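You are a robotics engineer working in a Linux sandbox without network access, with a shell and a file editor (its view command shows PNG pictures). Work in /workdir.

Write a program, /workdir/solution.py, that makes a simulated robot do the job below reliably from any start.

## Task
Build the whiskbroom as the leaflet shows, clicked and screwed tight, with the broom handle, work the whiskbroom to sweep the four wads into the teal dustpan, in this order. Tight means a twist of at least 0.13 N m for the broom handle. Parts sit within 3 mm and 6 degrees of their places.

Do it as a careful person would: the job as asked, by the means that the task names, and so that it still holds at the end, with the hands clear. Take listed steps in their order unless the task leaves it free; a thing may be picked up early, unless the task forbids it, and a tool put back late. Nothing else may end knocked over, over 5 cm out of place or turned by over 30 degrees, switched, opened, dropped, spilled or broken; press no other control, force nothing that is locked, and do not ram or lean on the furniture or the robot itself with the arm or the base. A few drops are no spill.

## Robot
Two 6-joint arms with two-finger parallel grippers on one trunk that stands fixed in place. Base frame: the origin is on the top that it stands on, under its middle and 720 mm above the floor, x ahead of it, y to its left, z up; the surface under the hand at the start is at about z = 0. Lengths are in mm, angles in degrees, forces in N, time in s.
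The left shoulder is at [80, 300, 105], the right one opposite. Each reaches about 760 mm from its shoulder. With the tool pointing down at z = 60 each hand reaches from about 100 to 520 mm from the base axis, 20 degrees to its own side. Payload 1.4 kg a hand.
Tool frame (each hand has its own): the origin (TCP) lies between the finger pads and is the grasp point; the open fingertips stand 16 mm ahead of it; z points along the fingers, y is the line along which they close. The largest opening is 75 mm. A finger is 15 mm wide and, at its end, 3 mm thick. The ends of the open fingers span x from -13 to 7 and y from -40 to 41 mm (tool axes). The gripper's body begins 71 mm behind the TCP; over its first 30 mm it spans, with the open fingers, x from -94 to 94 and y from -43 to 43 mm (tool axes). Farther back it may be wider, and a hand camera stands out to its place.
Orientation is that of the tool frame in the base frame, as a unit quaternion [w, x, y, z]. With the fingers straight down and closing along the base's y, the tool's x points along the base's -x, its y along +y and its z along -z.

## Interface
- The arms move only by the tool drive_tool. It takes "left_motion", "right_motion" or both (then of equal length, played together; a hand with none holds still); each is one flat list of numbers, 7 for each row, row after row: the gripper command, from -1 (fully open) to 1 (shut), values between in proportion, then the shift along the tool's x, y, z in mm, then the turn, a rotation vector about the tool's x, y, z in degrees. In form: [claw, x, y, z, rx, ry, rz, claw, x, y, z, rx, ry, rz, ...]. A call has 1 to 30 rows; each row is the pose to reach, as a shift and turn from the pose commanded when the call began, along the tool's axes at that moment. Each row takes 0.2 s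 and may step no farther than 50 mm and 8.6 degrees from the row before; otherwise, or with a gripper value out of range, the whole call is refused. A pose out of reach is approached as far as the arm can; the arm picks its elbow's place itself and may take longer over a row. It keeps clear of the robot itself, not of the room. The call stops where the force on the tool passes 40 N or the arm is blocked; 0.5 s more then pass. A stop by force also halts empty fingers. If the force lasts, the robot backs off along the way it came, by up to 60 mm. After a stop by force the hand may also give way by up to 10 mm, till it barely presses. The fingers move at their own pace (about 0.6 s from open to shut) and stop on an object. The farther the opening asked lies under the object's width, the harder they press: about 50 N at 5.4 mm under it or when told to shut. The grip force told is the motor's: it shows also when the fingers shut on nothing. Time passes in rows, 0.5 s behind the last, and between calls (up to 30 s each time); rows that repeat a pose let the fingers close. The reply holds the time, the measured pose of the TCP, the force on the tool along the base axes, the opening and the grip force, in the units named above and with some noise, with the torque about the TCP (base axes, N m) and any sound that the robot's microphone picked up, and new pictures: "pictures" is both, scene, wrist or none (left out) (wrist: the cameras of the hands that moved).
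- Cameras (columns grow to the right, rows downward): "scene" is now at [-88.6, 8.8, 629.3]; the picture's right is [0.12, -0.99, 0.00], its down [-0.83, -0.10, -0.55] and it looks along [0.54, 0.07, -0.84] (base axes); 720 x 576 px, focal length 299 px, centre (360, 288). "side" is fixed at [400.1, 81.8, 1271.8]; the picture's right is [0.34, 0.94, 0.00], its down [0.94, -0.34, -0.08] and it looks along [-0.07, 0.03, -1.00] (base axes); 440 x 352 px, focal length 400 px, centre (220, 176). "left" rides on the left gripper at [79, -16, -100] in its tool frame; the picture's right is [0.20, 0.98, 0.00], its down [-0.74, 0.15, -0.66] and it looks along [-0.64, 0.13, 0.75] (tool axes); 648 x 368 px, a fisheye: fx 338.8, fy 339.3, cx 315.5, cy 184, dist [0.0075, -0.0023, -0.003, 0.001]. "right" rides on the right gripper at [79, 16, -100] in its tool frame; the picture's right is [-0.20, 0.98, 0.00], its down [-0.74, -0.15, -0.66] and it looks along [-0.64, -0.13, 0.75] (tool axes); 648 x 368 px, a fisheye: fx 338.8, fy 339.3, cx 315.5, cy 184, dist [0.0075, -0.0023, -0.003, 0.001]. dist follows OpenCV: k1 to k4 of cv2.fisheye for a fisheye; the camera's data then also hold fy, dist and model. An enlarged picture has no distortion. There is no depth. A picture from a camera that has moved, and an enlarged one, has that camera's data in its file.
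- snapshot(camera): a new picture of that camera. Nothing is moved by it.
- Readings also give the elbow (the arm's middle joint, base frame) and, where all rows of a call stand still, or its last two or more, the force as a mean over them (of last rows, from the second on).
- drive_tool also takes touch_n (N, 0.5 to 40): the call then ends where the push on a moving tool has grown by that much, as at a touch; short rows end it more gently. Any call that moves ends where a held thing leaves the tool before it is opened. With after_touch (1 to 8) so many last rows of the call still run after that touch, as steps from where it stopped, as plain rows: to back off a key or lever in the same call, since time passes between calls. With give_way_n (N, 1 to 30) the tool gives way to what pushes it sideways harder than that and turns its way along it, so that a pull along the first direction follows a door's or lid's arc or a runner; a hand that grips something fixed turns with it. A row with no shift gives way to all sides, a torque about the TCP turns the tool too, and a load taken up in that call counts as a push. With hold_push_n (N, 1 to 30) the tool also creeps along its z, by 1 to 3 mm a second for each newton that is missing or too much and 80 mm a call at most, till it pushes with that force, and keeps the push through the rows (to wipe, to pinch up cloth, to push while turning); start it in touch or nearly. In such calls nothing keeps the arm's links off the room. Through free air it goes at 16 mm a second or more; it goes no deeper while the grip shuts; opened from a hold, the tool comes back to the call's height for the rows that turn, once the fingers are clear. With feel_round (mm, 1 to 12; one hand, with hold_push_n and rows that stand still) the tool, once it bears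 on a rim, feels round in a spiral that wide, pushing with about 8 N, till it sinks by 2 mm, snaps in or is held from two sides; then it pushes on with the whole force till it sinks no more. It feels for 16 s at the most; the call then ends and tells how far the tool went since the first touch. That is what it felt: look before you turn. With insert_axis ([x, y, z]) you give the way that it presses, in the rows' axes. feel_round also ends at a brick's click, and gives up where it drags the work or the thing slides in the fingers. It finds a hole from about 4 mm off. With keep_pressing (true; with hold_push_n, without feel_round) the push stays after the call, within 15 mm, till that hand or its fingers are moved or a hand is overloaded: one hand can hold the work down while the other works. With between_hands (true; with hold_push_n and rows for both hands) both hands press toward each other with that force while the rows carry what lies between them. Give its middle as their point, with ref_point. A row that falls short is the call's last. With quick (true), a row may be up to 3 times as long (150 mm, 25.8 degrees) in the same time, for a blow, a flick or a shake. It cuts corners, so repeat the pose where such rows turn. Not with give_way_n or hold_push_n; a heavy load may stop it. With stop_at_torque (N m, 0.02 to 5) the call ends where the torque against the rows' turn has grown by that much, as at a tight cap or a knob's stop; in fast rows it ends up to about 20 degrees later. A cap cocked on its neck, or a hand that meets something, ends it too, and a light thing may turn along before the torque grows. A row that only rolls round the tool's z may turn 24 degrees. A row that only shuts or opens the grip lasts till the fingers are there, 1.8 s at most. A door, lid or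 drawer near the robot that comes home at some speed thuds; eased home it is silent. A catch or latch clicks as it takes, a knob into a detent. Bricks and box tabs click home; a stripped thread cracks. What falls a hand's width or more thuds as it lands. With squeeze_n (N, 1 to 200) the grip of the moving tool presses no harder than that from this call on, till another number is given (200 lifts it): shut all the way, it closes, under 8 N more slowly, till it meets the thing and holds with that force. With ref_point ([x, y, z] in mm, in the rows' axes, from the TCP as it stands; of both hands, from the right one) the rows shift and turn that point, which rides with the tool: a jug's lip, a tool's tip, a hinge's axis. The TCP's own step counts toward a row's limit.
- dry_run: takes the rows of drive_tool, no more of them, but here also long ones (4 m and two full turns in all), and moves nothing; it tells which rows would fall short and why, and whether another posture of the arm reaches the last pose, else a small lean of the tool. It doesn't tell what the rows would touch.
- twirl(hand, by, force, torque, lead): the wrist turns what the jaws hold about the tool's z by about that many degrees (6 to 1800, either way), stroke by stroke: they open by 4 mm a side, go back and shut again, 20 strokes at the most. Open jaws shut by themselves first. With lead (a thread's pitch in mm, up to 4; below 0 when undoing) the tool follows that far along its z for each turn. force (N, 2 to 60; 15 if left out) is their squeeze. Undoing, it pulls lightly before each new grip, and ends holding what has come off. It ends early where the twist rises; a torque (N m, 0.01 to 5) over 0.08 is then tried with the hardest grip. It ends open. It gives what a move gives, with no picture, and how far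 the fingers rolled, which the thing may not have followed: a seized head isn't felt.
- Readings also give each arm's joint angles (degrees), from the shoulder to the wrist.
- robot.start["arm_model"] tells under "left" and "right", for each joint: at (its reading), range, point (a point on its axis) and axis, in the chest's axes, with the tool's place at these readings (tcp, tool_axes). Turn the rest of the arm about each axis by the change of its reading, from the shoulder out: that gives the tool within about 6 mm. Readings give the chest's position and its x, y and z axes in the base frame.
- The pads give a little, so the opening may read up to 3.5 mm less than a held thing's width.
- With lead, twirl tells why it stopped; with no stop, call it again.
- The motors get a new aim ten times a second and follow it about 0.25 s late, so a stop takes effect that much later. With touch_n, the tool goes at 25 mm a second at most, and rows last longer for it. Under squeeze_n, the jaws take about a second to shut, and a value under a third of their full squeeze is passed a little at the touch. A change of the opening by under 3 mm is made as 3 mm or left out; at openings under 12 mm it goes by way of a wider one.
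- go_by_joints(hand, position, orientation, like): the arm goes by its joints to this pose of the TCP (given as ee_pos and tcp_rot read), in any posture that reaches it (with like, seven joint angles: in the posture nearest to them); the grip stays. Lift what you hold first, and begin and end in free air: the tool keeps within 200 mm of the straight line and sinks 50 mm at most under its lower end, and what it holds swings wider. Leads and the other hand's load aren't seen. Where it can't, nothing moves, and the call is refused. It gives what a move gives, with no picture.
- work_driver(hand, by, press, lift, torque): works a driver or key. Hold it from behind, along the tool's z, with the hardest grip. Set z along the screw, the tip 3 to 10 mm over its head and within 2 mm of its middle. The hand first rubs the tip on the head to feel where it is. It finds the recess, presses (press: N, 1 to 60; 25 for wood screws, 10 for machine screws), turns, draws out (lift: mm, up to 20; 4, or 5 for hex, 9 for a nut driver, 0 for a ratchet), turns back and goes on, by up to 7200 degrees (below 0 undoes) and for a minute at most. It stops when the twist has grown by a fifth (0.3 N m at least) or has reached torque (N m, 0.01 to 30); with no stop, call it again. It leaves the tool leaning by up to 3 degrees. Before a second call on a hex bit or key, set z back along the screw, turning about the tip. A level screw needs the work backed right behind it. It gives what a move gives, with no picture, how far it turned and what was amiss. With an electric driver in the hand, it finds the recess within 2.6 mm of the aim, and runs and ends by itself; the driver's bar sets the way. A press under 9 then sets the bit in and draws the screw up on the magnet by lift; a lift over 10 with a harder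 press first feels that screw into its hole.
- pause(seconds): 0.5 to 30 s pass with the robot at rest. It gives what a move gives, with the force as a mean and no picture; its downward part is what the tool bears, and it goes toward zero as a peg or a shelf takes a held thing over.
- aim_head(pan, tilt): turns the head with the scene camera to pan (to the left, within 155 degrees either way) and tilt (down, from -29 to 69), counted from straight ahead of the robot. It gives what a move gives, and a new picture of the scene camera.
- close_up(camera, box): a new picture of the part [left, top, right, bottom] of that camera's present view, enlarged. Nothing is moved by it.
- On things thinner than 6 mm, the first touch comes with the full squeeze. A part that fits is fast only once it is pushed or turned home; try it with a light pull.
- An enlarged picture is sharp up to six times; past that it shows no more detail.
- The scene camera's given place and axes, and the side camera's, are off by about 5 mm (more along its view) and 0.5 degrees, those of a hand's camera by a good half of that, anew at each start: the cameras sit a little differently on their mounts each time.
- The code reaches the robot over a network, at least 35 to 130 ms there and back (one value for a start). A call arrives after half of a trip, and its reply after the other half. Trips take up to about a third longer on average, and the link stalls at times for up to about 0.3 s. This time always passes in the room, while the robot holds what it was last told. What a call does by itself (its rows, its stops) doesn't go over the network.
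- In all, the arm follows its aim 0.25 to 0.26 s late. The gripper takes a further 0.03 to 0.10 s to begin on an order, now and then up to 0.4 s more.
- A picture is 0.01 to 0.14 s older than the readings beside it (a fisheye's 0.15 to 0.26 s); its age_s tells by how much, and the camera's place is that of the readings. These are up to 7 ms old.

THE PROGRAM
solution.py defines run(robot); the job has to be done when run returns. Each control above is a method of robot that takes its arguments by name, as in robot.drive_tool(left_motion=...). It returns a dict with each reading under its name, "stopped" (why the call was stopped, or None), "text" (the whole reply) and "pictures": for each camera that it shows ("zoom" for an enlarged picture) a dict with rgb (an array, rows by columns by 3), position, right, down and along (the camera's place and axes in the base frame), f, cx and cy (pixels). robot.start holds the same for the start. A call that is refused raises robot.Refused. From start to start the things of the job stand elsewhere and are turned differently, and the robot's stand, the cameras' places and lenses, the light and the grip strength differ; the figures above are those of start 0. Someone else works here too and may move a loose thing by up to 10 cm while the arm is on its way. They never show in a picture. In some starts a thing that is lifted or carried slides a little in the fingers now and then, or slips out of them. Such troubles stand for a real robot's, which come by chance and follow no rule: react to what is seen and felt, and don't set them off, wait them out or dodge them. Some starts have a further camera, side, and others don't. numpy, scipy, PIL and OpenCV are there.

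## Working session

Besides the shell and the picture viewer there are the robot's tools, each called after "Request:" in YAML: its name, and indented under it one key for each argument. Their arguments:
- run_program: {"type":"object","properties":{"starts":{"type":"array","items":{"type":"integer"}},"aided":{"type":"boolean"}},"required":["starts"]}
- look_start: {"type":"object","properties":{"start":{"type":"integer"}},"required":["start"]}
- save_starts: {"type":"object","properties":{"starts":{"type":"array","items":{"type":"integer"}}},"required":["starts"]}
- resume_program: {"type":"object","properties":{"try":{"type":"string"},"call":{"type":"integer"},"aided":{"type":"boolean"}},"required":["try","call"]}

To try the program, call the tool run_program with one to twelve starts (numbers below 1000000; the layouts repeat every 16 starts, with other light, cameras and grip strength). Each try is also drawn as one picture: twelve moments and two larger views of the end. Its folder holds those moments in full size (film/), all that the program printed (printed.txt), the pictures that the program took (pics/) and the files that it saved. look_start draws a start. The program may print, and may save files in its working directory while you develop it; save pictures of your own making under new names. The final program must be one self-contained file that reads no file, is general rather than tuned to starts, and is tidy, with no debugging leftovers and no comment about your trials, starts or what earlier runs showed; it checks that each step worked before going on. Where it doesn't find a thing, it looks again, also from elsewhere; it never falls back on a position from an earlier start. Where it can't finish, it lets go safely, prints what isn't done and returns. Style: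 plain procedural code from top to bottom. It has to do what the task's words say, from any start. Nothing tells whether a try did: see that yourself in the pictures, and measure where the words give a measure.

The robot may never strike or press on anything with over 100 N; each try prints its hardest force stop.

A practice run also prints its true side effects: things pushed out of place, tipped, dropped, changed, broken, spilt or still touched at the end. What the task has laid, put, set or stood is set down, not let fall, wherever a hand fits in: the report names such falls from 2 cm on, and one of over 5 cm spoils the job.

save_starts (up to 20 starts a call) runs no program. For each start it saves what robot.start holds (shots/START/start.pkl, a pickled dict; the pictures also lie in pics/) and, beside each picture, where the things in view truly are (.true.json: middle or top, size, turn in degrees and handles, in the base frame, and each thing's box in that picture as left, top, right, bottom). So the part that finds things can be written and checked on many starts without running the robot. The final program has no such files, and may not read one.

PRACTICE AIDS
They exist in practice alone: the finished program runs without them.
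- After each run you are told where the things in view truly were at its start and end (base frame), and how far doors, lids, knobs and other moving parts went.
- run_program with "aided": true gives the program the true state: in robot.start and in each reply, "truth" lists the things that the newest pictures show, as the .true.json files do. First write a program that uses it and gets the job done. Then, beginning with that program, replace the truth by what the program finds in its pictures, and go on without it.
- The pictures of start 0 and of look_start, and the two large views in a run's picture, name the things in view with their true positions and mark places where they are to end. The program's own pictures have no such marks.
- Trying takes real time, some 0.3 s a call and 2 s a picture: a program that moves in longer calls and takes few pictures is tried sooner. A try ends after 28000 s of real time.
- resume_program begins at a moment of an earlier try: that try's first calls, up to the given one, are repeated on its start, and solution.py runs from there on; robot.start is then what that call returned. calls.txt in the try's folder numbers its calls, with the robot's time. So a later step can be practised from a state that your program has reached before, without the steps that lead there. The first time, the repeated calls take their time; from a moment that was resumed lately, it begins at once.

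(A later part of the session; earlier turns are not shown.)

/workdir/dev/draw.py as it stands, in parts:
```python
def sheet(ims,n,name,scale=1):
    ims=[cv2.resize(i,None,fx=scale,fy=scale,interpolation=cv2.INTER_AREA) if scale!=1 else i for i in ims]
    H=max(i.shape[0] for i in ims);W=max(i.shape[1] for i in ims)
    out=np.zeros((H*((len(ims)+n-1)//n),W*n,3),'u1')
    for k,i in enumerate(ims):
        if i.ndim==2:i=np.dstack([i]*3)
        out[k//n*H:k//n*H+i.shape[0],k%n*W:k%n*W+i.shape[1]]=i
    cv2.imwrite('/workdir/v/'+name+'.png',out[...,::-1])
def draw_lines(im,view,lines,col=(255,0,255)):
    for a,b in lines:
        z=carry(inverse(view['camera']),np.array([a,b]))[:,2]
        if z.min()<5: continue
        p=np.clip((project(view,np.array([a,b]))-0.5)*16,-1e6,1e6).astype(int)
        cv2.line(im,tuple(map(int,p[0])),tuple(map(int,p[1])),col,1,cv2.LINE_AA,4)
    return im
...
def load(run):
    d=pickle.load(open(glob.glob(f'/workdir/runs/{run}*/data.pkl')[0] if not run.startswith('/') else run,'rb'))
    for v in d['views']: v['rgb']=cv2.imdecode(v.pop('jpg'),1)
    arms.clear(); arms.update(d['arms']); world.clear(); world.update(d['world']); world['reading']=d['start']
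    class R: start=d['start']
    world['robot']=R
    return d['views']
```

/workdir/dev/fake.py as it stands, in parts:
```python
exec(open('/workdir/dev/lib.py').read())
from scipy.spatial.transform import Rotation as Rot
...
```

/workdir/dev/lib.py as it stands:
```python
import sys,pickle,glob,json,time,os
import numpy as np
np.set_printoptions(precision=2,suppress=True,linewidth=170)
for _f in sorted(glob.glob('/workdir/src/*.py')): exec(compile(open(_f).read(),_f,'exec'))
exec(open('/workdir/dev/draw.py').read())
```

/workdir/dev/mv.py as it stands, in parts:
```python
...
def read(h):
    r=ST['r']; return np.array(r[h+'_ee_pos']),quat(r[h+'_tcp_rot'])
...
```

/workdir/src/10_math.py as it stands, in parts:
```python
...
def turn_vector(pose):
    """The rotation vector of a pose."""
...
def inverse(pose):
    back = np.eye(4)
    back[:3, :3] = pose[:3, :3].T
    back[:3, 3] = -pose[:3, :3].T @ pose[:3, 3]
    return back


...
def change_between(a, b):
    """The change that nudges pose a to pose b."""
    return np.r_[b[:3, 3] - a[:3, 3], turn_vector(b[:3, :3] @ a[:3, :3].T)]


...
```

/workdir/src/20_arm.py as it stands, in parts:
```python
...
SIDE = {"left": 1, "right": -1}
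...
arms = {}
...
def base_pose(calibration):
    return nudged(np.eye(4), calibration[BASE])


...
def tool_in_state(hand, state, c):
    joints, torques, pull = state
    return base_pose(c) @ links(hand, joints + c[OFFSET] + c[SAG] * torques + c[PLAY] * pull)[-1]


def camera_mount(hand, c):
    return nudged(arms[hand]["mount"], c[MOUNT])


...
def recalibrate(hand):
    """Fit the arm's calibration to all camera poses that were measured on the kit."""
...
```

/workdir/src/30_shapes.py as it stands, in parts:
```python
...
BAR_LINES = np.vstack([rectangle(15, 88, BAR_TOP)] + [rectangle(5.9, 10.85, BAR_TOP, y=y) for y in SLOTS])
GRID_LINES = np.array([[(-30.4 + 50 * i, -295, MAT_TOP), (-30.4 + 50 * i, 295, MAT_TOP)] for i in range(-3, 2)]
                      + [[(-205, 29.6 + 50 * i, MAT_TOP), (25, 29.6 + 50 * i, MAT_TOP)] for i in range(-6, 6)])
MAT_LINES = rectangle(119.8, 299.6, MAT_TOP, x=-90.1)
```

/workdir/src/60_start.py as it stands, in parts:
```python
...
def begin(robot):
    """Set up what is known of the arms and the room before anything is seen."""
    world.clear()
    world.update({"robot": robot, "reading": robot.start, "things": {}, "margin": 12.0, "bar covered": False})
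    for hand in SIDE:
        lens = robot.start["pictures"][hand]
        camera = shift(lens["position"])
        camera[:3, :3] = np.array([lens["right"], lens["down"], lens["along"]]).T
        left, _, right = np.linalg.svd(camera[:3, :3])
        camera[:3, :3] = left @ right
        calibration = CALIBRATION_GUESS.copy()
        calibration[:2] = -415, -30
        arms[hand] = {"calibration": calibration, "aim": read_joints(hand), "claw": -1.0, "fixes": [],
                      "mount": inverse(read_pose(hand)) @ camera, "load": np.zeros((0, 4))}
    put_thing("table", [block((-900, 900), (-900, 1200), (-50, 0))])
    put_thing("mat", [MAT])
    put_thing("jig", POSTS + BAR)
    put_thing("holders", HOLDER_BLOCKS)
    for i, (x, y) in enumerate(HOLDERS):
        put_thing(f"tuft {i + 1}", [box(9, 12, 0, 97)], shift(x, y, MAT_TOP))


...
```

Request:
run_program:
  starts: [0,3,4,6,8,9,10,11]

```text
start 0: the program ran to its end; ended at 73 s after 41 calls; force stops 0; side effects: none; picture: runs/007_start0/film.png
truly, at the start (base frame, mm): bristle bar middle [395.0, 41.0, 95.0], turned -92.0 degrees; broom collar middle [467.0, -158.0, 6.0], turned -95.0 degrees; grip sleeve middle [232.0, -142.0, 33.0], turned 127.0 degrees; bristle tuft middle [362.0, 317.0, 58.0], turned -92.0 degrees; bristle tuft middle [361.0, 257.0, 58.0], turned -92.0 degrees; bristle tuft middle [359.0, 197.0, 58.0], turned -92.0 degrees; bristle tuft middle [252.0, 320.0, 58.0], turned -92.0 degrees; bristle tuft middle [251.0, 260.0, 58.0], turned -92.0 degrees; bristle tuft middle [249.0, 200.0, 58.0], turned -92.0 degrees; broom shoulder middle [374.0, -171.0, 47.0], turned -92.0 degrees; broom handle middle [294.0, -146.0, 67.0], turned -92.0 degrees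; hanging cap middle [268.0, -225.0, 22.0], turned 65.0 degrees; teal dustpan middle [491.0, 615.0, 32.0], turned -93.0 degrees; orange tissue wad middle [304.0, 438.0, 13.0], turned 167.0 degrees; small yellow t-shirt middle [606.0, 229.0, 32.0], its own corners (two of the hem, then the upper outer ends) [[527.0, 225.0, 1.0], [599.0, 233.0, 1.0], [655.0, 131.0, 1.0], [551.0, 306.0, 1.0]], the middle of its top edge [690.0, 206.0, 5.0], 21% lying open; whiskbroom leaflet middle [601.0, -145.0, 133.0], turned -88.0 degrees
truly, at the end (base frame, mm): bristle bar middle [395.0, 41.0, 95.0], turned -92.0 degrees; broom collar middle [467.0, -158.0, 6.0], turned -95.0 degrees; grip sleeve middle [232.0, -142.0, 33.0], turned 127.0 degrees; bristle tuft middle [362.0, 317.0, 58.0], turned -92.0 degrees; bristle tuft middle [361.0, 257.0, 58.0], turned -92.0 degrees; bristle tuft middle [359.0, 197.0, 58.0], turned -92.0 degrees; bristle tuft middle [252.0, 320.0, 58.0], turned -92.0 degrees; bristle tuft middle [251.0, 260.0, 58.0], turned -92.0 degrees; bristle tuft middle [249.0, 200.0, 58.0], turned -92.0 degrees; broom shoulder middle [374.0, -171.0, 47.0], turned -92.0 degrees; broom handle middle [294.0, -146.0, 67.0], turned -92.0 degrees; hanging cap middle [268.0, -225.0, 22.0], turned 65.0 degrees; teal dustpan middle [491.0, 615.0, 32.0], turned -93.0 degrees; grey project board middle [305.0, 44.0, 49.0], turned -92.0 degrees; orange tissue wad middle [304.0, 438.0, 13.0], turned 167.0 degrees; small yellow t-shirt middle [606.0, 229.0, 32.0], its own corners (two of the hem, then the upper outer ends) [[527.0, 225.0, 1.0], [599.0, 233.0, 1.0], [655.0, 131.0, 1.0], [551.0, 306.0, 1.0]], the middle of its top edge [690.0, 206.0, 5.0], 21% lying open
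ERROR

start 3: the program ran to its end; ended at 70 s after 38 calls; force stops 0; side effects: none; picture: runs/007_start3/film.png
truly, at the start (base frame, mm): bristle bar middle [432.0, 39.0, 95.0], turned -91.0 degrees; broom collar middle [286.0, -171.0, 15.0], turned -57.0 degrees; grip sleeve middle [365.0, -240.0, 33.0], turned 150.0 degrees; bristle tuft middle [397.0, 314.0, 58.0], turned -91.0 degrees; bristle tuft middle [396.0, 254.0, 58.0], turned -91.0 degrees; bristle tuft middle [395.0, 194.0, 58.0], turned -91.0 degrees; bristle tuft middle [288.0, 317.0, 58.0], turned -91.0 degrees; bristle tuft middle [286.0, 257.0, 58.0], turned -91.0 degrees; bristle tuft middle [285.0, 197.0, 58.0], turned -91.0 degrees; broom shoulder middle [435.0, -205.0, 23.0], turned 94.0 degrees; broom handle middle [333.0, -149.0, 67.0], turned -91.0 degrees; hanging cap middle [276.0, -287.0, 9.0], turned -160.0 degrees; teal dustpan middle [557.0, 549.0, 32.0], turned 97.0 degrees; orange tissue wad middle [364.0, 452.0, 13.0], turned 167.0 degrees; red tissue wad middle [288.0, 438.0, 13.0], turned 27.0 degrees; green tissue wad middle [295.0, 512.0, 13.0], turned 8.0 degrees
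truly, at the end (base frame, mm): bristle bar middle [432.0, 39.0, 95.0], turned -91.0 degrees; broom collar middle [286.0, -171.0, 15.0], turned -57.0 degrees; grip sleeve middle [365.0, -240.0, 33.0], turned 150.0 degrees; bristle tuft middle [397.0, 314.0, 58.0], turned -91.0 degrees; bristle tuft middle [396.0, 254.0, 58.0], turned -91.0 degrees; bristle tuft middle [395.0, 194.0, 58.0], turned -91.0 degrees; bristle tuft middle [288.0, 317.0, 58.0], turned -91.0 degrees; bristle tuft middle [286.0, 257.0, 58.0], turned -91.0 degrees; bristle tuft middle [285.0, 197.0, 58.0], turned -91.0 degrees; broom shoulder middle [435.0, -205.0, 23.0], turned 94.0 degrees; broom handle middle [333.0, -149.0, 67.0], turned -91.0 degrees; hanging cap middle [276.0, -287.0, 9.0], turned -160.0 degrees; teal dustpan middle [557.0, 549.0, 32.0], turned 97.0 degrees; orange tissue wad middle [364.0, 452.0, 13.0], turned 167.0 degrees; grey project board middle [342.0, 40.0, 49.0], turned -91.0 degrees; red tissue wad middle [288.0, 438.0, 13.0], turned 27.0 degrees
ERROR

start 4: the program ran to its end; ended at 71 s after 38 calls; force stops 0; side effects: pressed on wall back with the arm or base; picture: runs/007_start4/film.png
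truly, at the start (base frame, mm): bristle bar middle [448.0, 29.0, 95.0], turned -83.0 degrees; broom collar middle [506.0, -135.0, 12.0], turned -100.0 degrees; grip sleeve middle [300.0, -188.0, 33.0], turned 61.0 degrees; bristle tuft middle [374.0, 297.0, 58.0], turned -83.0 degrees; bristle tuft middle [382.0, 238.0, 58.0], turned -83.0 degrees; bristle tuft middle [389.0, 178.0, 58.0], turned -83.0 degrees; bristle tuft middle [265.0, 283.0, 58.0], turned -83.0 degrees; bristle tuft middle [272.0, 224.0, 58.0], turned -83.0 degrees; bristle tuft middle [280.0, 164.0, 58.0], turned -83.0 degrees; broom shoulder middle [460.0, -184.0, 47.0], turned -83.0 degrees; broom handle middle [378.0, -171.0, 67.0], turned -83.0 degrees; hanging cap middle [394.0, -270.0, 22.0], turned -22.0 degrees; teal dustpan middle [580.0, 451.0, 32.0], turned -176.0 degrees; orange tissue wad middle [389.0, 466.0, 13.0], turned 171.0 degrees; red tissue wad middle [294.0, 438.0, 13.0], turned -17.0 degrees; green tissue wad middle [287.0, 506.0, 13.0], turned 2.0 degrees
truly, at the end (base frame, mm): bristle bar middle [448.0, 29.0, 95.0], turned -83.0 degrees; broom collar middle [506.0, -135.0, 12.0], turned -100.0 degrees; grip sleeve middle [300.0, -188.0, 33.0], turned 61.0 degrees; bristle tuft middle [374.0, 297.0, 58.0], turned -83.0 degrees; bristle tuft middle [382.0, 238.0, 58.0], turned -83.0 degrees; bristle tuft middle [389.0, 178.0, 58.0], turned -83.0 degrees; bristle tuft middle [265.0, 283.0, 58.0], turned -83.0 degrees; bristle tuft middle [272.0, 224.0, 58.0], turned -83.0 degrees; bristle tuft middle [280.0, 164.0, 58.0], turned -83.0 degrees; broom shoulder middle [460.0, -184.0, 47.0], turned -83.0 degrees; broom handle middle [378.0, -171.0, 67.0], turned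 -83.0 degrees; hanging cap middle [394.0, -270.0, 22.0], turned -22.0 degrees; teal dustpan middle [580.0, 451.0, 32.0], turned -176.0 degrees; orange tissue wad middle [389.0, 466.0, 13.0], turned 171.0 degrees; grey project board middle [359.0, 18.0, 49.0], turned -83.0 degrees; red tissue wad middle [294.0, 438.0, 13.0], turned -17.0 degrees
ERROR

start 6: the program ran to its end; ended at 68 s after 38 calls; force stops 0; side effects: none; picture: runs/007_start6/film.png
truly, at the start (base frame, mm): bristle bar middle [402.0, 38.0, 95.0], turned -89.0 degrees; broom collar middle [236.0, -156.0, 15.0], turned -89.0 degrees; grip sleeve middle [340.0, -225.0, 33.0], turned -168.0 degrees; bristle tuft middle [357.0, 312.0, 58.0], turned -89.0 degrees; bristle tuft middle [358.0, 252.0, 58.0], turned -89.0 degrees; bristle tuft middle [359.0, 192.0, 58.0], turned -89.0 degrees; bristle tuft middle [247.0, 310.0, 58.0], turned -89.0 degrees; bristle tuft middle [248.0, 250.0, 58.0], turned -89.0 degrees; bristle tuft middle [249.0, 190.0, 58.0], turned -89.0 degrees; broom shoulder middle [235.0, -283.0, 15.0], turned -169.0 degrees; broom handle middle [311.0, -154.0, 67.0], turned -89.0 degrees; hanging cap middle [406.0, -138.0, 22.0], turned -139.0 degrees; teal dustpan middle [531.0, 523.0, 32.0], turned -165.0 degrees; orange tissue wad middle [338.0, 445.0, 13.0], turned 174.0 degrees; red tissue wad middle [247.0, 420.0, 13.0], turned 9.0 degrees; whiskbroom leaflet middle [601.0, -188.0, 133.0], turned -91.0 degrees
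truly, at the end (base frame, mm): bristle bar middle [402.0, 38.0, 95.0], turned -89.0 degrees; broom collar middle [236.0, -156.0, 15.0], turned -89.0 degrees; grip sleeve middle [340.0, -225.0, 33.0], turned -168.0 degrees; bristle tuft middle [357.0, 312.0, 58.0], turned -89.0 degrees; bristle tuft middle [358.0, 252.0, 58.0], turned -89.0 degrees; bristle tuft middle [359.0, 192.0, 58.0], turned -89.0 degrees; bristle tuft middle [247.0, 310.0, 58.0], turned -89.0 degrees; bristle tuft middle [248.0, 250.0, 58.0], turned -89.0 degrees; bristle tuft middle [249.0, 190.0, 58.0], turned -89.0 degrees; broom shoulder middle [235.0, -283.0, 15.0], turned -169.0 degrees; broom handle middle [311.0, -154.0, 67.0], turned -89.0 degrees; hanging cap middle [406.0, -138.0, 22.0], turned -139.0 degrees; teal dustpan middle [531.0, 523.0, 32.0], turned -165.0 degrees; orange tissue wad middle [338.0, 445.0, 13.0], turned 174.0 degrees; grey project board middle [312.0, 36.0, 49.0], turned -89.0 degrees; purple tissue wad middle [337.0, 527.0, 14.0], turned -17.0 degrees
ERROR

start 8: the program ran to its end; ended at 77 s after 40 calls; force stops 0; side effects: none; picture: runs/007_start8/film.png
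truly, at the start (base frame, mm): bristle bar middle [465.0, 40.0, 95.0], turned -90.0 degrees; broom collar middle [399.0, -291.0, 6.0], turned 135.0 degrees; grip sleeve middle [278.0, -143.0, 33.0], turned 5.0 degrees; bristle tuft middle [423.0, 318.0, 58.0], turned -90.0 degrees; bristle tuft middle [425.0, 255.0, 58.0], turned -90.0 degrees; bristle tuft middle [425.0, 195.0, 58.0], turned -90.0 degrees; bristle tuft middle [315.0, 315.0, 58.0], turned -90.0 degrees; bristle tuft middle [315.0, 256.0, 58.0], turned -90.0 degrees; bristle tuft middle [315.0, 196.0, 58.0], turned -90.0 degrees; broom shoulder middle [478.0, -187.0, 23.0], turned -93.0 degrees; broom handle middle [370.0, -149.0, 67.0], turned -90.0 degrees; hanging cap middle [342.0, -198.0, 22.0], turned 12.0 degrees; teal dustpan middle [571.0, 513.0, 32.0], turned 163.0 degrees; orange tissue wad middle [374.0, 447.0, 13.0], turned 157.0 degrees; red tissue wad middle [306.0, 460.0, 13.0], turned -6.0 degrees; purple tissue wad middle [376.0, 509.0, 14.0], turned 10.0 degrees
truly, at the end (base frame, mm): bristle bar middle [465.0, 40.0, 95.0], turned -90.0 degrees; broom collar middle [399.0, -291.0, 6.0], turned 135.0 degrees; grip sleeve middle [278.0, -143.0, 33.0], turned 5.0 degrees; bristle tuft middle [427.0, 315.0, 58.0], turned -90.0 degrees; bristle tuft middle [425.0, 255.0, 58.0], turned -90.0 degrees; bristle tuft middle [425.0, 195.0, 58.0], turned -90.0 degrees; bristle tuft middle [315.0, 315.0, 58.0], turned -90.0 degrees; bristle tuft middle [315.0, 256.0, 58.0], turned -90.0 degrees; bristle tuft middle [315.0, 196.0, 58.0], turned -90.0 degrees; broom shoulder middle [478.0, -187.0, 23.0], turned -93.0 degrees; broom handle middle [370.0, -149.0, 67.0], turned -90.0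 degrees; hanging cap middle [342.0, -198.0, 22.0], turned 12.0 degrees; teal dustpan middle [571.0, 513.0, 32.0], turned 163.0 degrees; orange tissue wad middle [374.0, 447.0, 13.0], turned 157.0 degrees; purple tissue wad middle [376.0, 509.0, 14.0], turned 10.0 degrees; red tissue wad middle [306.0, 460.0, 13.0], turned -6.0 degrees
ERROR

start 9: the program ran to its end; ended at 70 s after 39 calls; force stops 0; side effects: none; picture: runs/007_start9/film.png
truly, at the start (base frame, mm): bristle bar middle [415.0, 40.0, 95.0], turned -90.0 degrees; broom collar middle [343.0, -339.0, 6.0], turned 71.0 degrees; grip sleeve middle [294.0, -259.0, 33.0], turned -36.0 degrees; bristle tuft middle [375.0, 315.0, 58.0], turned -90.0 degrees; bristle tuft middle [375.0, 255.0, 58.0], turned -90.0 degrees; bristle tuft middle [375.0, 195.0, 58.0], turned -90.0 degrees; bristle tuft middle [265.0, 315.0, 58.0], turned -90.0 degrees; bristle tuft middle [265.0, 255.0, 58.0], turned -90.0 degrees; bristle tuft middle [265.0, 195.0, 58.0], turned -90.0 degrees; broom shoulder middle [400.0, -173.0, 47.0], turned -90.0 degrees; broom handle middle [320.0, -150.0, 67.0], turned -90.0 degrees; hanging cap middle [474.0, -138.0, 12.0], turned -96.0 degrees; teal dustpan middle [518.0, 479.0, 32.0], turned 178.0 degrees; orange tissue wad middle [316.0, 443.0, 13.0], turned 171.0 degrees; small yellow t-shirt middle [606.0, 229.0, 32.0], its own corners (two of the hem, then the upper outer ends) [[527.0, 225.0, 1.0], [599.0, 233.0, 1.0], [655.0, 131.0, 1.0], [551.0, 306.0, 1.0]], the middle of its top edge [690.0, 206.0, 5.0], 21% lying open; red tissue wad middle [233.0, 428.0, 13.0], turned 6.0 degrees
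truly, at the end (base frame, mm): bristle bar middle [415.0, 40.0, 95.0], turned -90.0 degrees; broom collar middle [343.0, -339.0, 6.0], turned 71.0 degrees; grip sleeve middle [294.0, -259.0, 33.0], turned -36.0 degrees; bristle tuft middle [375.0, 315.0, 58.0], turned -90.0 degrees; bristle tuft middle [375.0, 255.0, 58.0], turned -90.0 degrees; bristle tuft middle [375.0, 195.0, 58.0], turned -90.0 degrees; bristle tuft middle [265.0, 315.0, 58.0], turned -90.0 degrees; bristle tuft middle [265.0, 255.0, 58.0], turned -90.0 degrees; bristle tuft middle [265.0, 195.0, 58.0], turned -90.0 degrees; broom shoulder middle [400.0, -173.0, 47.0], turned -90.0 degrees; broom handle middle [320.0, -150.0, 67.0], turned -90.0 degrees; hanging cap middle [474.0, -138.0, 12.0], turned -96.0 degrees; teal dustpan middle [518.0, 479.0, 32.0], turned 178.0 degrees; orange tissue wad middle [316.0, 443.0, 13.0], turned 171.0 degrees; grey project board middle [325.0, 40.0, 49.0], turned -90.0 degrees; purple tissue wad middle [348.0, 535.0, 14.0], turned -4.0 degrees
ERROR

start 10: the program ran to its end; ended at 76 s after 43 calls; force stops 0; side effects: none; picture: runs/007_start10/film.png
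truly, at the start (base frame, mm): bristle bar middle [408.0, 56.0, 95.0], turned -89.0 degrees; broom collar middle [390.0, -324.0, 6.0], turned -37.0 degrees; grip sleeve middle [465.0, -206.0, 12.0], turned 91.0 degrees; bristle tuft middle [365.0, 331.0, 58.0], turned -89.0 degrees; bristle tuft middle [366.0, 271.0, 58.0], turned -89.0 degrees; bristle tuft middle [366.0, 211.0, 58.0], turned -89.0 degrees; bristle tuft middle [255.0, 330.0, 58.0], turned -89.0 degrees; bristle tuft middle [256.0, 270.0, 58.0], turned -89.0 degrees; bristle tuft middle [256.0, 210.0, 58.0], turned -89.0 degrees; broom shoulder middle [251.0, -133.0, 23.0], turned -96.0 degrees; broom handle middle [315.0, -135.0, 67.0], turned -89.0 degrees; hanging cap middle [338.0, -350.0, 13.0], turned -75.0 degrees; teal dustpan middle [518.0, 510.0, 32.0], turned 166.0 degrees; orange tissue wad middle [327.0, 423.0, 13.0], turned 163.0 degrees; small yellow t-shirt middle [606.0, 229.0, 32.0], its own corners (two of the hem, then the upper outer ends) [[527.0, 225.0, 1.0], [599.0, 233.0, 1.0], [655.0, 131.0, 1.0], [551.0, 306.0, 1.0]], the middle of its top edge [690.0, 206.0, 5.0], 21% lying open; red tissue wad middle [235.0, 442.0, 13.0], turned -29.0 degrees
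truly, at the end (base frame, mm): bristle bar middle [408.0, 56.0, 95.0], turned -89.0 degrees; broom collar middle [390.0, -324.0, 6.0], turned -37.0 degrees; grip sleeve middle [465.0, -206.0, 12.0], turned 91.0 degrees; bristle tuft middle [365.0, 331.0, 58.0], turned -89.0 degrees; bristle tuft middle [366.0, 271.0, 58.0], turned -89.0 degrees; bristle tuft middle [366.0, 211.0, 58.0], turned -89.0 degrees; bristle tuft middle [255.0, 330.0, 58.0], turned -89.0 degrees; bristle tuft middle [256.0, 270.0, 58.0], turned -89.0 degrees; bristle tuft middle [256.0, 210.0, 58.0], turned -89.0 degrees; broom shoulder middle [251.0, -133.0, 23.0], turned -96.0 degrees; broom handle middle [315.0, -135.0, 67.0], turned -89.0 degrees; hanging cap middle [338.0, -350.0, 13.0], turned -75.0 degrees; teal dustpan middle [518.0, 510.0, 32.0], turned 166.0 degrees; orange tissue wad middle [327.0, 423.0, 13.0], turned 163.0 degrees; grey project board middle [318.0, 55.0, 49.0], turned -89.0 degrees; purple tissue wad middle [329.0, 522.0, 14.0], turned 6.0 degrees
ERROR

start 11: the program ran to its end; ended at 79 s after 44 calls; force stops 0; side effects: none; picture: runs/007_start11/film.png
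truly, at the start (base frame, mm): bristle bar middle [448.0, -8.0, 95.0], turned -93.0 degrees; broom collar middle [275.0, -251.0, 15.0], turned 21.0 degrees; grip sleeve middle [422.0, -350.0, 24.0], turned -143.0 degrees; bristle tuft middle [421.0, 269.0, 58.0], turned -93.0 degrees; bristle tuft middle [419.0, 209.0, 58.0], turned -93.0 degrees; bristle tuft middle [416.0, 149.0, 58.0], turned -93.0 degrees; bristle tuft middle [312.0, 274.0, 58.0], turned -93.0 degrees; bristle tuft middle [309.0, 214.0, 58.0], turned -93.0 degrees; bristle tuft middle [306.0, 155.0, 58.0], turned -93.0 degrees; broom shoulder middle [437.0, -206.0, 23.0], turned -121.0 degrees; broom handle middle [344.0, -193.0, 67.0], turned -93.0 degrees; hanging cap middle [332.0, -313.0, 18.0], turned 48.0 degrees; teal dustpan middle [577.0, 426.0, 32.0], turned -177.0 degrees; orange tissue wad middle [377.0, 406.0, 13.0], turned 156.0 degrees; red tissue wad middle [290.0, 414.0, 13.0], turned 9.0 degrees; purple tissue wad middle [374.0, 475.0, 14.0], turned -18.0 degrees
truly, at the end (base frame, mm): bristle bar middle [448.0, -8.0, 95.0], turned -93.0 degrees; broom collar middle [275.0, -251.0, 15.0], turned 21.0 degrees; grip sleeve middle [422.0, -350.0, 24.0], turned -143.0 degrees; bristle tuft middle [421.0, 269.0, 58.0], turned -93.0 degrees; bristle tuft middle [419.0, 209.0, 58.0], turned -93.0 degrees; bristle tuft middle [416.0, 149.0, 58.0], turned -93.0 degrees; bristle tuft middle [312.0, 274.0, 58.0], turned -93.0 degrees; bristle tuft middle [309.0, 214.0, 58.0], turned -93.0 degrees; bristle tuft middle [306.0, 155.0, 58.0], turned -93.0 degrees; broom shoulder middle [437.0, -206.0, 23.0], turned -121.0 degrees; broom handle middle [344.0, -193.0, 67.0], turned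 -93.0 degrees; hanging cap middle [332.0, -313.0, 18.0], turned 48.0 degrees; teal dustpan middle [577.0, 426.0, 32.0], turned -177.0 degrees; orange tissue wad middle [377.0, 406.0, 13.0], turned 156.0 degrees; purple tissue wad middle [374.0, 475.0, 14.0], turned -18.0 degrees; whiskbroom leaflet middle [642.0, -260.0, 133.0], turned -86.0 degrees
```

```bash
cd /workdir; ls runs; for d in runs/007*; do echo $d; cut -c1-220 $d/log.txt; done
```

```text
002_start0
004_start3
005_start1
006_start23
006_start7
007_start0
007_start10
007_start11
007_start3
007_start4
007_start6
007_start8
007_start9
runs/007_start0
[21 t=34 cpu=6] left [np.float64(0.58), np.float64(0.61), np.float64(0.71), np.float64(0.64), np.float64(0.73), np.float64(0.56)] [-389.14  -51.6    -2.88    0.42   -0.92    1.83    0.     -0.02    0.5    -0.12   -0.4   
[41 t=72 cpu=10] STOP stopped in row 10 (right hand): the arm was blocked (forearm on something outside); the commanded pose is now the measured one
[41 t=72 cpu=10] Traceback (most recent call last):
  File "solution.py", line 938, in run
    try: experiment(robot)
         ~~~~~~~~~~^^^^^^^
  File "solution.py", line 945, in experiment
    views=find_kit(hand)
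  File "solution.py", line 905, in find_kit
    travel(hand, np.array(joints, float))
    ~~~~~~^^^^^^^^^^^^^^^^^^^^^^^^^^^^^^^
  File "solution.py", line 737, in travel
    raise Trouble(f"the {hand} arm was stopped on its way: {stopped}")
<run_path>.Trouble: the right arm was stopped on its way: stopped in row 10 (right hand): the arm was blocked (forearm on something outside); the commanded pose is now the measured one

runs/007_start10
[23 t=38 cpu=6] left [np.float64(0.6), np.float64(0.64), np.float64(0.69), np.float64(0.65), np.float64(0.8), np.float64(0.6)] [-408.01  -51.32   -2.44    0.26   -1.1    -0.52    0.      0.1     0.45   -0.88   -0.06   -0
[43 t=76 cpu=10] STOP stopped in row 10 (right hand): the arm was blocked (forearm on something outside); the commanded pose is now the measured one
[43 t=76 cpu=10] Traceback (most recent call last):
  File "solution.py", line 938, in run
    try: experiment(robot)
         ~~~~~~~~~~^^^^^^^
  File "solution.py", line 945, in experiment
    views=find_kit(hand)
  File "solution.py", line 905, in find_kit
    travel(hand, np.array(joints, float))
    ~~~~~~^^^^^^^^^^^^^^^^^^^^^^^^^^^^^^^
  File "solution.py", line 737, in travel
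    raise Trouble(f"the {hand} arm was stopped on its way: {stopped}")
<run_path>.Trouble: the right arm was stopped on its way: stopped in row 10 (right hand): the arm was blocked (forearm on something outside); the commanded pose is now the measured one

runs/007_start11
[22 t=35 cpu=5] left [np.float64(0.66), np.float64(0.69), np.float64(0.7), np.float64(0.71), np.float64(0.71), np.float64(0.66)] [-448.99  -15.61   -1.09    0.25   -0.3     2.15    0.     -0.56    0.42   -0.11    2.23   
[43 t=73 cpu=11] right [np.float64(0.72), np.float64(0.82), np.float64(0.7), np.float64(0.77), np.float64(0.76), np.float64(0.72)] [-449.45  -15.38   -2.29    0.07   -1.31    3.33    0.      0.25    0.12   -0.62    1.69 
runs/007_start3
[21 t=35 cpu=5] left [np.float64(0.66), np.float64(0.64), np.float64(0.69), np.float64(0.67), np.float64(0.71), np.float64(0.67)] [-419.46  -48.29   -2.43    0.34   -0.38    1.62    0.     -0.67    0.72    1.38   -0.73  
[38 t=70 cpu=10] STOP stopped in row 10 (right hand): the arm was blocked (forearm on something outside); the commanded pose is now the measured one
[38 t=70 cpu=10] Traceback (most recent call last):
  File "solution.py", line 938, in run
    try: experiment(robot)
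         ~~~~~~~~~~^^^^^^^
  File "solution.py", line 945, in experiment
    views=find_kit(hand)
  File "solution.py", line 905, in find_kit
    travel(hand, np.array(joints, float))
    ~~~~~~^^^^^^^^^^^^^^^^^^^^^^^^^^^^^^^
  File "solution.py", line 737, in travel
    raise Trouble(f"the {hand} arm was stopped on its way: {stopped}")
<run_path>.Trouble: the right arm was stopped on its way: stopped in row 10 (right hand): the arm was blocked (forearm on something outside); the commanded pose is now the measured one

runs/007_start4
[21 t=34 cpu=6] left [np.float64(0.69), np.float64(0.66), np.float64(0.71), np.float64(0.65), np.float64(0.73), np.float64(0.63)] [-470.9    35.5     0.34    0.09   -0.19   -7.83    0.     -0.55   -0.5    -4.62    1.17  
[38 t=70 cpu=11] STOP stopped in row 15 (right hand): the arm was blocked (forearm on something outside); the commanded pose is now the measured one
[38 t=70 cpu=11] Traceback (most recent call last):
  File "solution.py", line 938, in run
    try: experiment(robot)
         ~~~~~~~~~~^^^^^^^
  File "solution.py", line 945, in experiment
    views=find_kit(hand)
  File "solution.py", line 905, in find_kit
    travel(hand, np.array(joints, float))
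    ~~~~~~^^^^^^^^^^^^^^^^^^^^^^^^^^^^^^^
  File "solution.py", line 737, in travel
    raise Trouble(f"the {hand} arm was stopped on its way: {stopped}")
<run_path>.Trouble: the right arm was stopped on its way: stopped in row 15 (right hand): the arm was blocked (forearm on something outside); the commanded pose is now the measured one

runs/007_start6
[21 t=34 cpu=5] left [np.float64(0.69), np.float64(0.77), np.float64(0.81), np.float64(0.69), np.float64(0.8), np.float64(0.76)] [-381.56  -28.04   -7.52    0.61   -0.57   -1.02    0.     -0.36    0.61    4.02   -0.69   
[38 t=68 cpu=10] STOP stopped in row 10 (right hand): the arm was blocked (forearm on something outside); the commanded pose is now the measured one
[38 t=68 cpu=10] Traceback (most recent call last):
  File "solution.py", line 938, in run
    try: experiment(robot)
         ~~~~~~~~~~^^^^^^^
  File "solution.py", line 945, in experiment
    views=find_kit(hand)
  File "solution.py", line 905, in find_kit
    travel(hand, np.array(joints, float))
    ~~~~~~^^^^^^^^^^^^^^^^^^^^^^^^^^^^^^^
  File "solution.py", line 737, in travel
    raise Trouble(f"the {hand} arm was stopped on its way: {stopped}")
<run_path>.Trouble: the right arm was stopped on its way: stopped in row 10 (right hand): the arm was blocked (forearm on something outside); the commanded pose is now the measured one

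runs/007_start8
[22 t=38 cpu=11] left [np.float64(0.71), np.float64(0.76), np.float64(0.74), np.float64(0.72), np.float64(0.86), np.float64(0.76)] [-427.23  -39.34   -8.72    0.69   -0.13    0.92    0.     -0.71    0.9     7.46   -1.56 
[40 t=77 cpu=16] STOP stopped in row 17 (right hand): the arm was blocked (forearm on something outside); the commanded pose is now the measured one
[40 t=77 cpu=16] Traceback (most recent call last):
  File "solution.py", line 938, in run
    try: experiment(robot)
         ~~~~~~~~~~^^^^^^^
  File "solution.py", line 945, in experiment
    views=find_kit(hand)
  File "solution.py", line 905, in find_kit
    travel(hand, np.array(joints, float))
    ~~~~~~^^^^^^^^^^^^^^^^^^^^^^^^^^^^^^^
  File "solution.py", line 737, in travel
    raise Trouble(f"the {hand} arm was stopped on its way: {stopped}")
<run_path>.Trouble: the right arm was stopped on its way: stopped in row 17 (right hand): the arm was blocked (forearm on something outside); the commanded pose is now the measured one

runs/007_start9
[22 t=35 cpu=5] left [np.float64(0.6), np.float64(0.66), np.float64(0.69), np.float64(0.62), np.float64(0.72), np.float64(0.63)] [-415.86  -35.65   -1.72    0.27   -0.77   -0.08    0.     -0.23    0.31   -0.56    0.65   
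[39 t=70 cpu=10] STOP stopped in row 10 (right hand): the arm was blocked (forearm on something outside); the commanded pose is now the measured one
[39 t=70 cpu=10] Traceback (most recent call last):
  File "solution.py", line 938, in run
    try: experiment(robot)
         ~~~~~~~~~~^^^^^^^
  File "solution.py", line 945, in experiment
    views=find_kit(hand)
  File "solution.py", line 905, in find_kit
    travel(hand, np.array(joints, float))
    ~~~~~~^^^^^^^^^^^^^^^^^^^^^^^^^^^^^^^
  File "solution.py", line 737, in travel
    raise Trouble(f"the {hand} arm was stopped on its way: {stopped}")
<run_path>.Trouble: the right arm was stopped on its way: stopped in row 10 (right hand): the arm was blocked (forearm on something outside); the commanded pose is now the measured one
```

```bash
cd /workdir; cat > dev/t11.py <<'E'
exec(open('/workdir/dev/lib.py').read())
V=load('007_start8')
ims=[]
for v in V[:6]:
    im=v['rgb'].copy(); draw_lines(im,v,np.vstack([GRID_LINES,MAT_LINES,BAR_LINES])); ims.append(im)
    c=arms[v['hand']]['calibration']; print(v['share'],change_between(v['camera'],tool_in_state(v['hand'],v['state'],c)@camera_mount(v['hand'],c)))
print(c, arms['left']['calibration'])
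sheet(ims,3,'a',0.7)
for s in range(16):
    T={}
    for f in glob.glob(f'/workdir/shots/{s}/pics/*.true.json')+glob.glob(f'/workdir/shots/{s+16}/pics/*.true.json'):
        for t in json.load(open(f))['things']: T[t['name']]=t
    print(s,[(T[k].get('centre'),T[k].get('yaw')) if k in T else None for k in('bristle bar','small yellow t-shirt','whiskbroom leaflet')])
E
python3 dev/t11.py
```

```text
0.7070707070707071 [-0.32  0.77 -0.23  0.01 -0.15 -0.15]
0.7555555555555555 [ 0.27 -0.74  0.12 -0.02  0.14 -0.07]
0.7353846153846154 [-0.38  1.06  0.28  0.02 -0.02  0.17]
0.7205387205387206 [-0.17 -0.39 -0.07 -0.04  0.01  0.03]
0.8567493112947658 [-0.17  0.07 -0.14 -0.08 -0.02  0.01]
0.7561837455830389 [ 1.85 -0.46  0.84  0.32  0.14  0.39]
[-427.23  -39.34   -8.72    0.69   -0.13    0.92    0.     -0.71    0.9     7.46   -1.56    0.6    -1.44    0.75    7.65    0.04   -0.05   -0.01    0.      0.05    0.02
    0.06    0.82   -0.     -0.06   -0.03   -0.02   -0.02   -0.02   -0.14] [-427.23  -39.34   -8.72    0.69   -0.13    0.92    0.     -0.71    0.9     7.46   -1.56    0.6    -1.44    0.75    7.65    0.04   -0.05   -0.01    0.      0.05    0.02
    0.06    0.82   -0.     -0.06   -0.03   -0.02   -0.02   -0.02   -0.14]
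0 [([395.0, 41.0, 95.0], -92.0), ([606.0, 229.0, 32.0], None), ([601.0, -145.0, 133.0], -88.0)]
1 [([392.0, 36.0, 95.0], -89.0), ([606.0, 229.0, 32.0], None), None]
2 [([365.0, 40.0, 95.0], -90.0), ([556.0, 229.0, 32.0], None), ([553.0, -160.0, 133.0], -90.0)]
3 [([432.0, 39.0, 95.0], -91.0), None, None]
4 [([448.0, 29.0, 95.0], -83.0), None, None]
5 [([415.0, 40.0, 95.0], -90.0), None, ([572.0, -154.0, 133.0], -88.0)]
6 [([402.0, 38.0, 95.0], -89.0), None, ([601.0, -188.0, 133.0], -91.0)]
7 [([415.0, 40.0, 95.0], -90.0), ([606.0, 229.0, 32.0], None), None]
8 [([465.0, 40.0, 95.0], -90.0), None, None]
9 [([415.0, 40.0, 95.0], -90.0), ([606.0, 229.0, 32.0], None), None]
10 [([408.0, 56.0, 95.0], -89.0), ([606.0, 229.0, 32.0], None), None]
11 [([448.0, -8.0, 95.0], -93.0), None, None]
12 [([366.0, 36.0, 95.0], -94.0), ([606.0, 229.0, 32.0], None), ([602.0, -139.0, 133.0], -90.0)]
13 [([465.0, -10.0, 95.0], -90.0), None, None]
14 [([444.0, 14.0, 95.0], -86.0), None, None]
15 [([415.0, 40.0, 95.0], -90.0), ([606.0, 229.0, 32.0], None), ([573.0, -124.0, 133.0], -90.0)]
```

View /workdir/v/a.png

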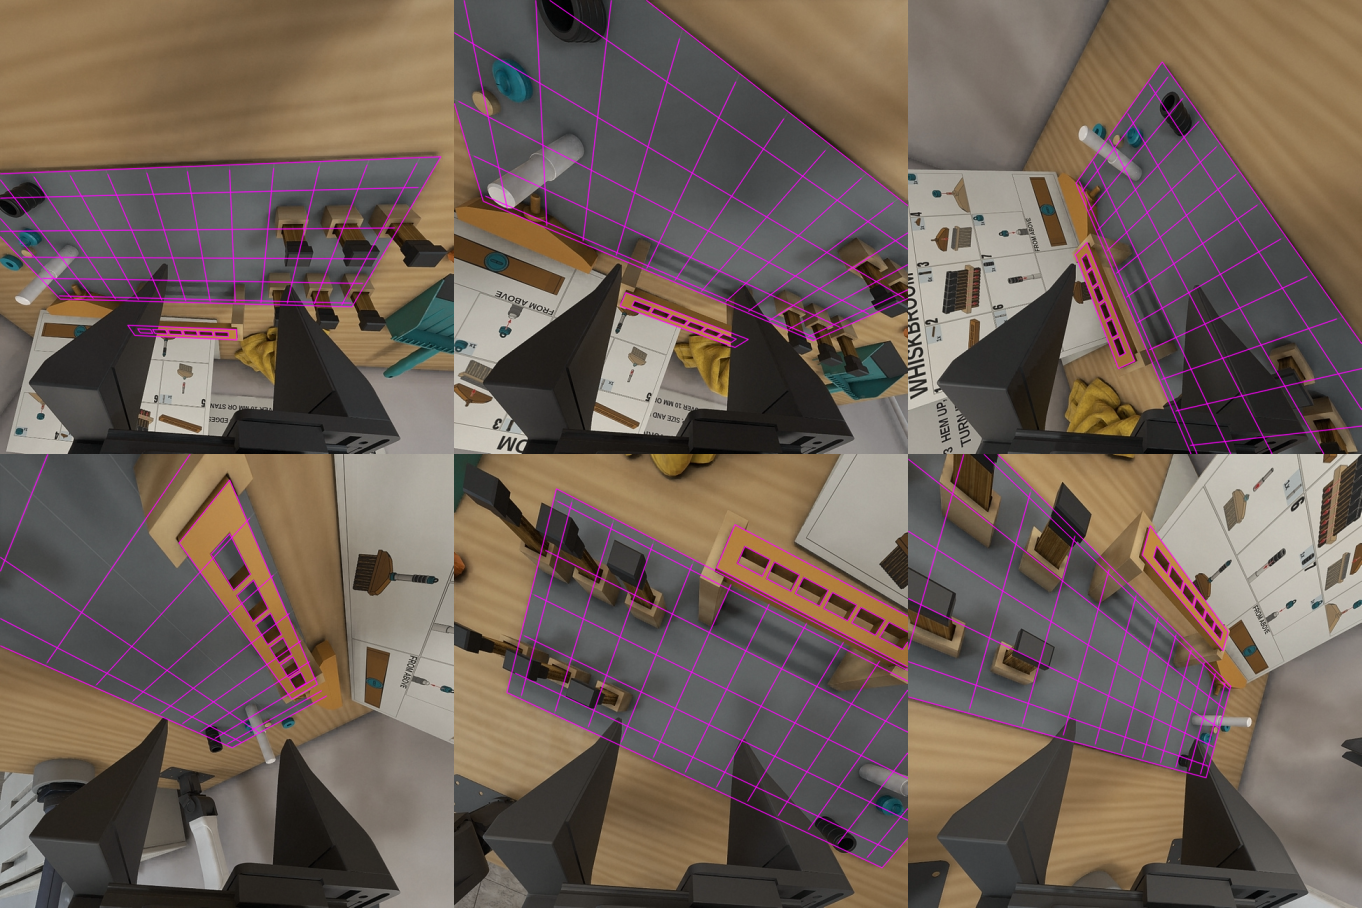

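```bash
cd /workdir; cat > dev/t11.py <<'E'
exec(open('/workdir/dev/lib.py').read())
for s in (0,3,4,6,8,9,10,11):
    V=load(f'007_start{s}')
    for hand in SIDE:
        c0=arms[hand]['calibration']
        for i in range(10): recalibrate(hand)
        c=arms[hand]['calibration']
        B=inverse(base_pose(c))
        r=np.array([change_between(v['camera'],tool_in_state(v['hand'],v['state'],c)@camera_mount(v['hand'],c)) for v in V if v['hand']==hand and v['share']>.5])
        print(s,hand,B[:3,3].round(1),turn_vector(B).round(1),c[7:12].round(1),c[12:15].round(1),c[20:23],len(r),np.sqrt((r**2).mean(0)),abs(c-c0).max().round(1))
E
python3 dev/t11.py
```

```text
0 left [390.6  39.1  -3.7] [-0.4  0.9 -1.8] [-0.   0.5 -0.1 -0.4 -0.7] [-0.6 -1.3  0.1] [0.03 0.26 0.36] 6 [0.38 0.17 0.21 0.06 0.09 0.09] 0.0
0 right [382.2  41.9  -2.5] [ 0.3  0.7 -1.8] [-0.1  0.7  2.1 -0.2  0.9] [ 2.9 -2.7 -4.2] [0.04 0.34 0.35] 5 [0.21 0.37 0.15 0.06 0.01 0.09] 0.0
3 left [420.7  36.4  -0.6] [-0.3  0.4 -1.6] [-0.7  0.7  1.4 -0.7 -2.4] [-0.2  0.6  2. ] [0.03 0.23 0.26] 6 [0.43 0.25 0.13 0.05 0.09 0.09] 0.0
3 right [431.7  34.7  -2.7] [ 0.1  0.9 -1.6] [-0.2  0.  -0.2  0.9 -1. ] [-4.6  1.6  0.7] [0.04 0.32 0.44] 5 [0.45 0.2  0.25 0.06 0.09 0.05] 0.0
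4 left [471.3  28.9  -1.9] [-0.1  0.2  7.8] [-0.5 -0.5 -4.6  1.2  2.5] [-6.8  1.9  5.3] [0.03 0.12 0.68] 6 [0.38 0.39 0.36 0.06 0.08 0.15] 0.0
4 right [454.   33.8 -11.2] [0.2 1.2 7.2] [-0.3  1.1 -3.3 -0.8  3.4] [ 5.6  1.4 -3. ] [0.05 0.31 0.73] 5 [0.49 0.22 0.36 0.04 0.12 0.08] 0.0
6 left [381.1  34.9   3.4] [-0.6  0.6  1. ] [-0.4  0.6  4.  -0.7  0.6] [-4.   2.4  2. ] [0.03 0.16 0.43] 6 [0.51 0.24 0.19 0.06 0.05 0.08] 0.0
6 right [394.5  41.   -4.4] [0.1 1.4 1.7] [ 0.5 -0.   0.1 -2.4 -2.9] [ 0.5 -3.2  2. ] [0.03 0.32 0.58] 5 [0.2  0.16 0.2  0.05 0.03 0.04] 0.0
8 left [427.8  32.5   7.3] [-0.7  0.1 -0.9] [-0.7  0.9  7.5 -1.6  0.6] [-1.4  0.8  7.7] [0.02 0.06 0.82] 6 [0.79 0.66 0.38 0.13 0.1  0.19] 0.0
8 right [463.2  43.9  -5.5] [ 0.2  1.  -0. ] [-0.1  0.4 -0.7 -1.   2.7] [-1.4 -2.4  0.2] [0.04 0.27 0.57] 5 [0.27 0.27 0.18 0.05 0.06 0.05] 0.0
9 left [415.8  36.2  -4. ] [-0.3  0.8  0.1] [-0.2  0.3 -0.6  0.7  5.5] [ 7.6 -1.  -4.8] [0.04 0.22 0.58] 6 [0.33 0.3  0.22 0.04 0.05 0.13] 0.0
9 right [417.3  44.1  -4.2] [ 0.2  0.9 -0.3] [ 0.1 -0.3 -0.6 -0.2  7.5] [ 2.6 -2.6  1.5] [0.04 0.32 0.52] 5 [0.34 0.3  0.19 0.06 0.08 0.1 ] 0.0
10 left [407.5  55.   -5.6] [-0.3  1.1  0.5] [ 0.1  0.4 -0.9 -0.1 -0.1] [-2.6  2.1  1.4] [0.04 0.16 0.48] 6 [0.4  0.3  0.2  0.03 0.11 0.12] 0.0
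10 right [397.7  57.    1.4] [0.3 0.7 0.8] [-0.5  0.3  1.5 -1.1 -2.1] [-1.  -0.3  3.9] [0.04 0.35 0.31] 5 [0.39 0.19 0.12 0.04 0.06 0.1 ] 0.0
11 left [449.3  -1.2  -1.3] [-0.2  0.3 -2.1] [-0.6  0.4 -0.1  2.2 -1.6] [-2.5 -0.   4.3] [0.02 0.23 0.27] 6 [0.47 0.16 0.27 0.04 0.1  0.07] 0.0
11 right [449.5 -10.8  -8. ] [-0.1  1.3 -3.3] [ 0.3  0.1 -0.6  1.7  4.4] [ 1.2  3.3 -1.7] [0.02 0.21 0.71] 6 [0.49 0.27 0.19 0.04 0.12 0.09] 0.0
```

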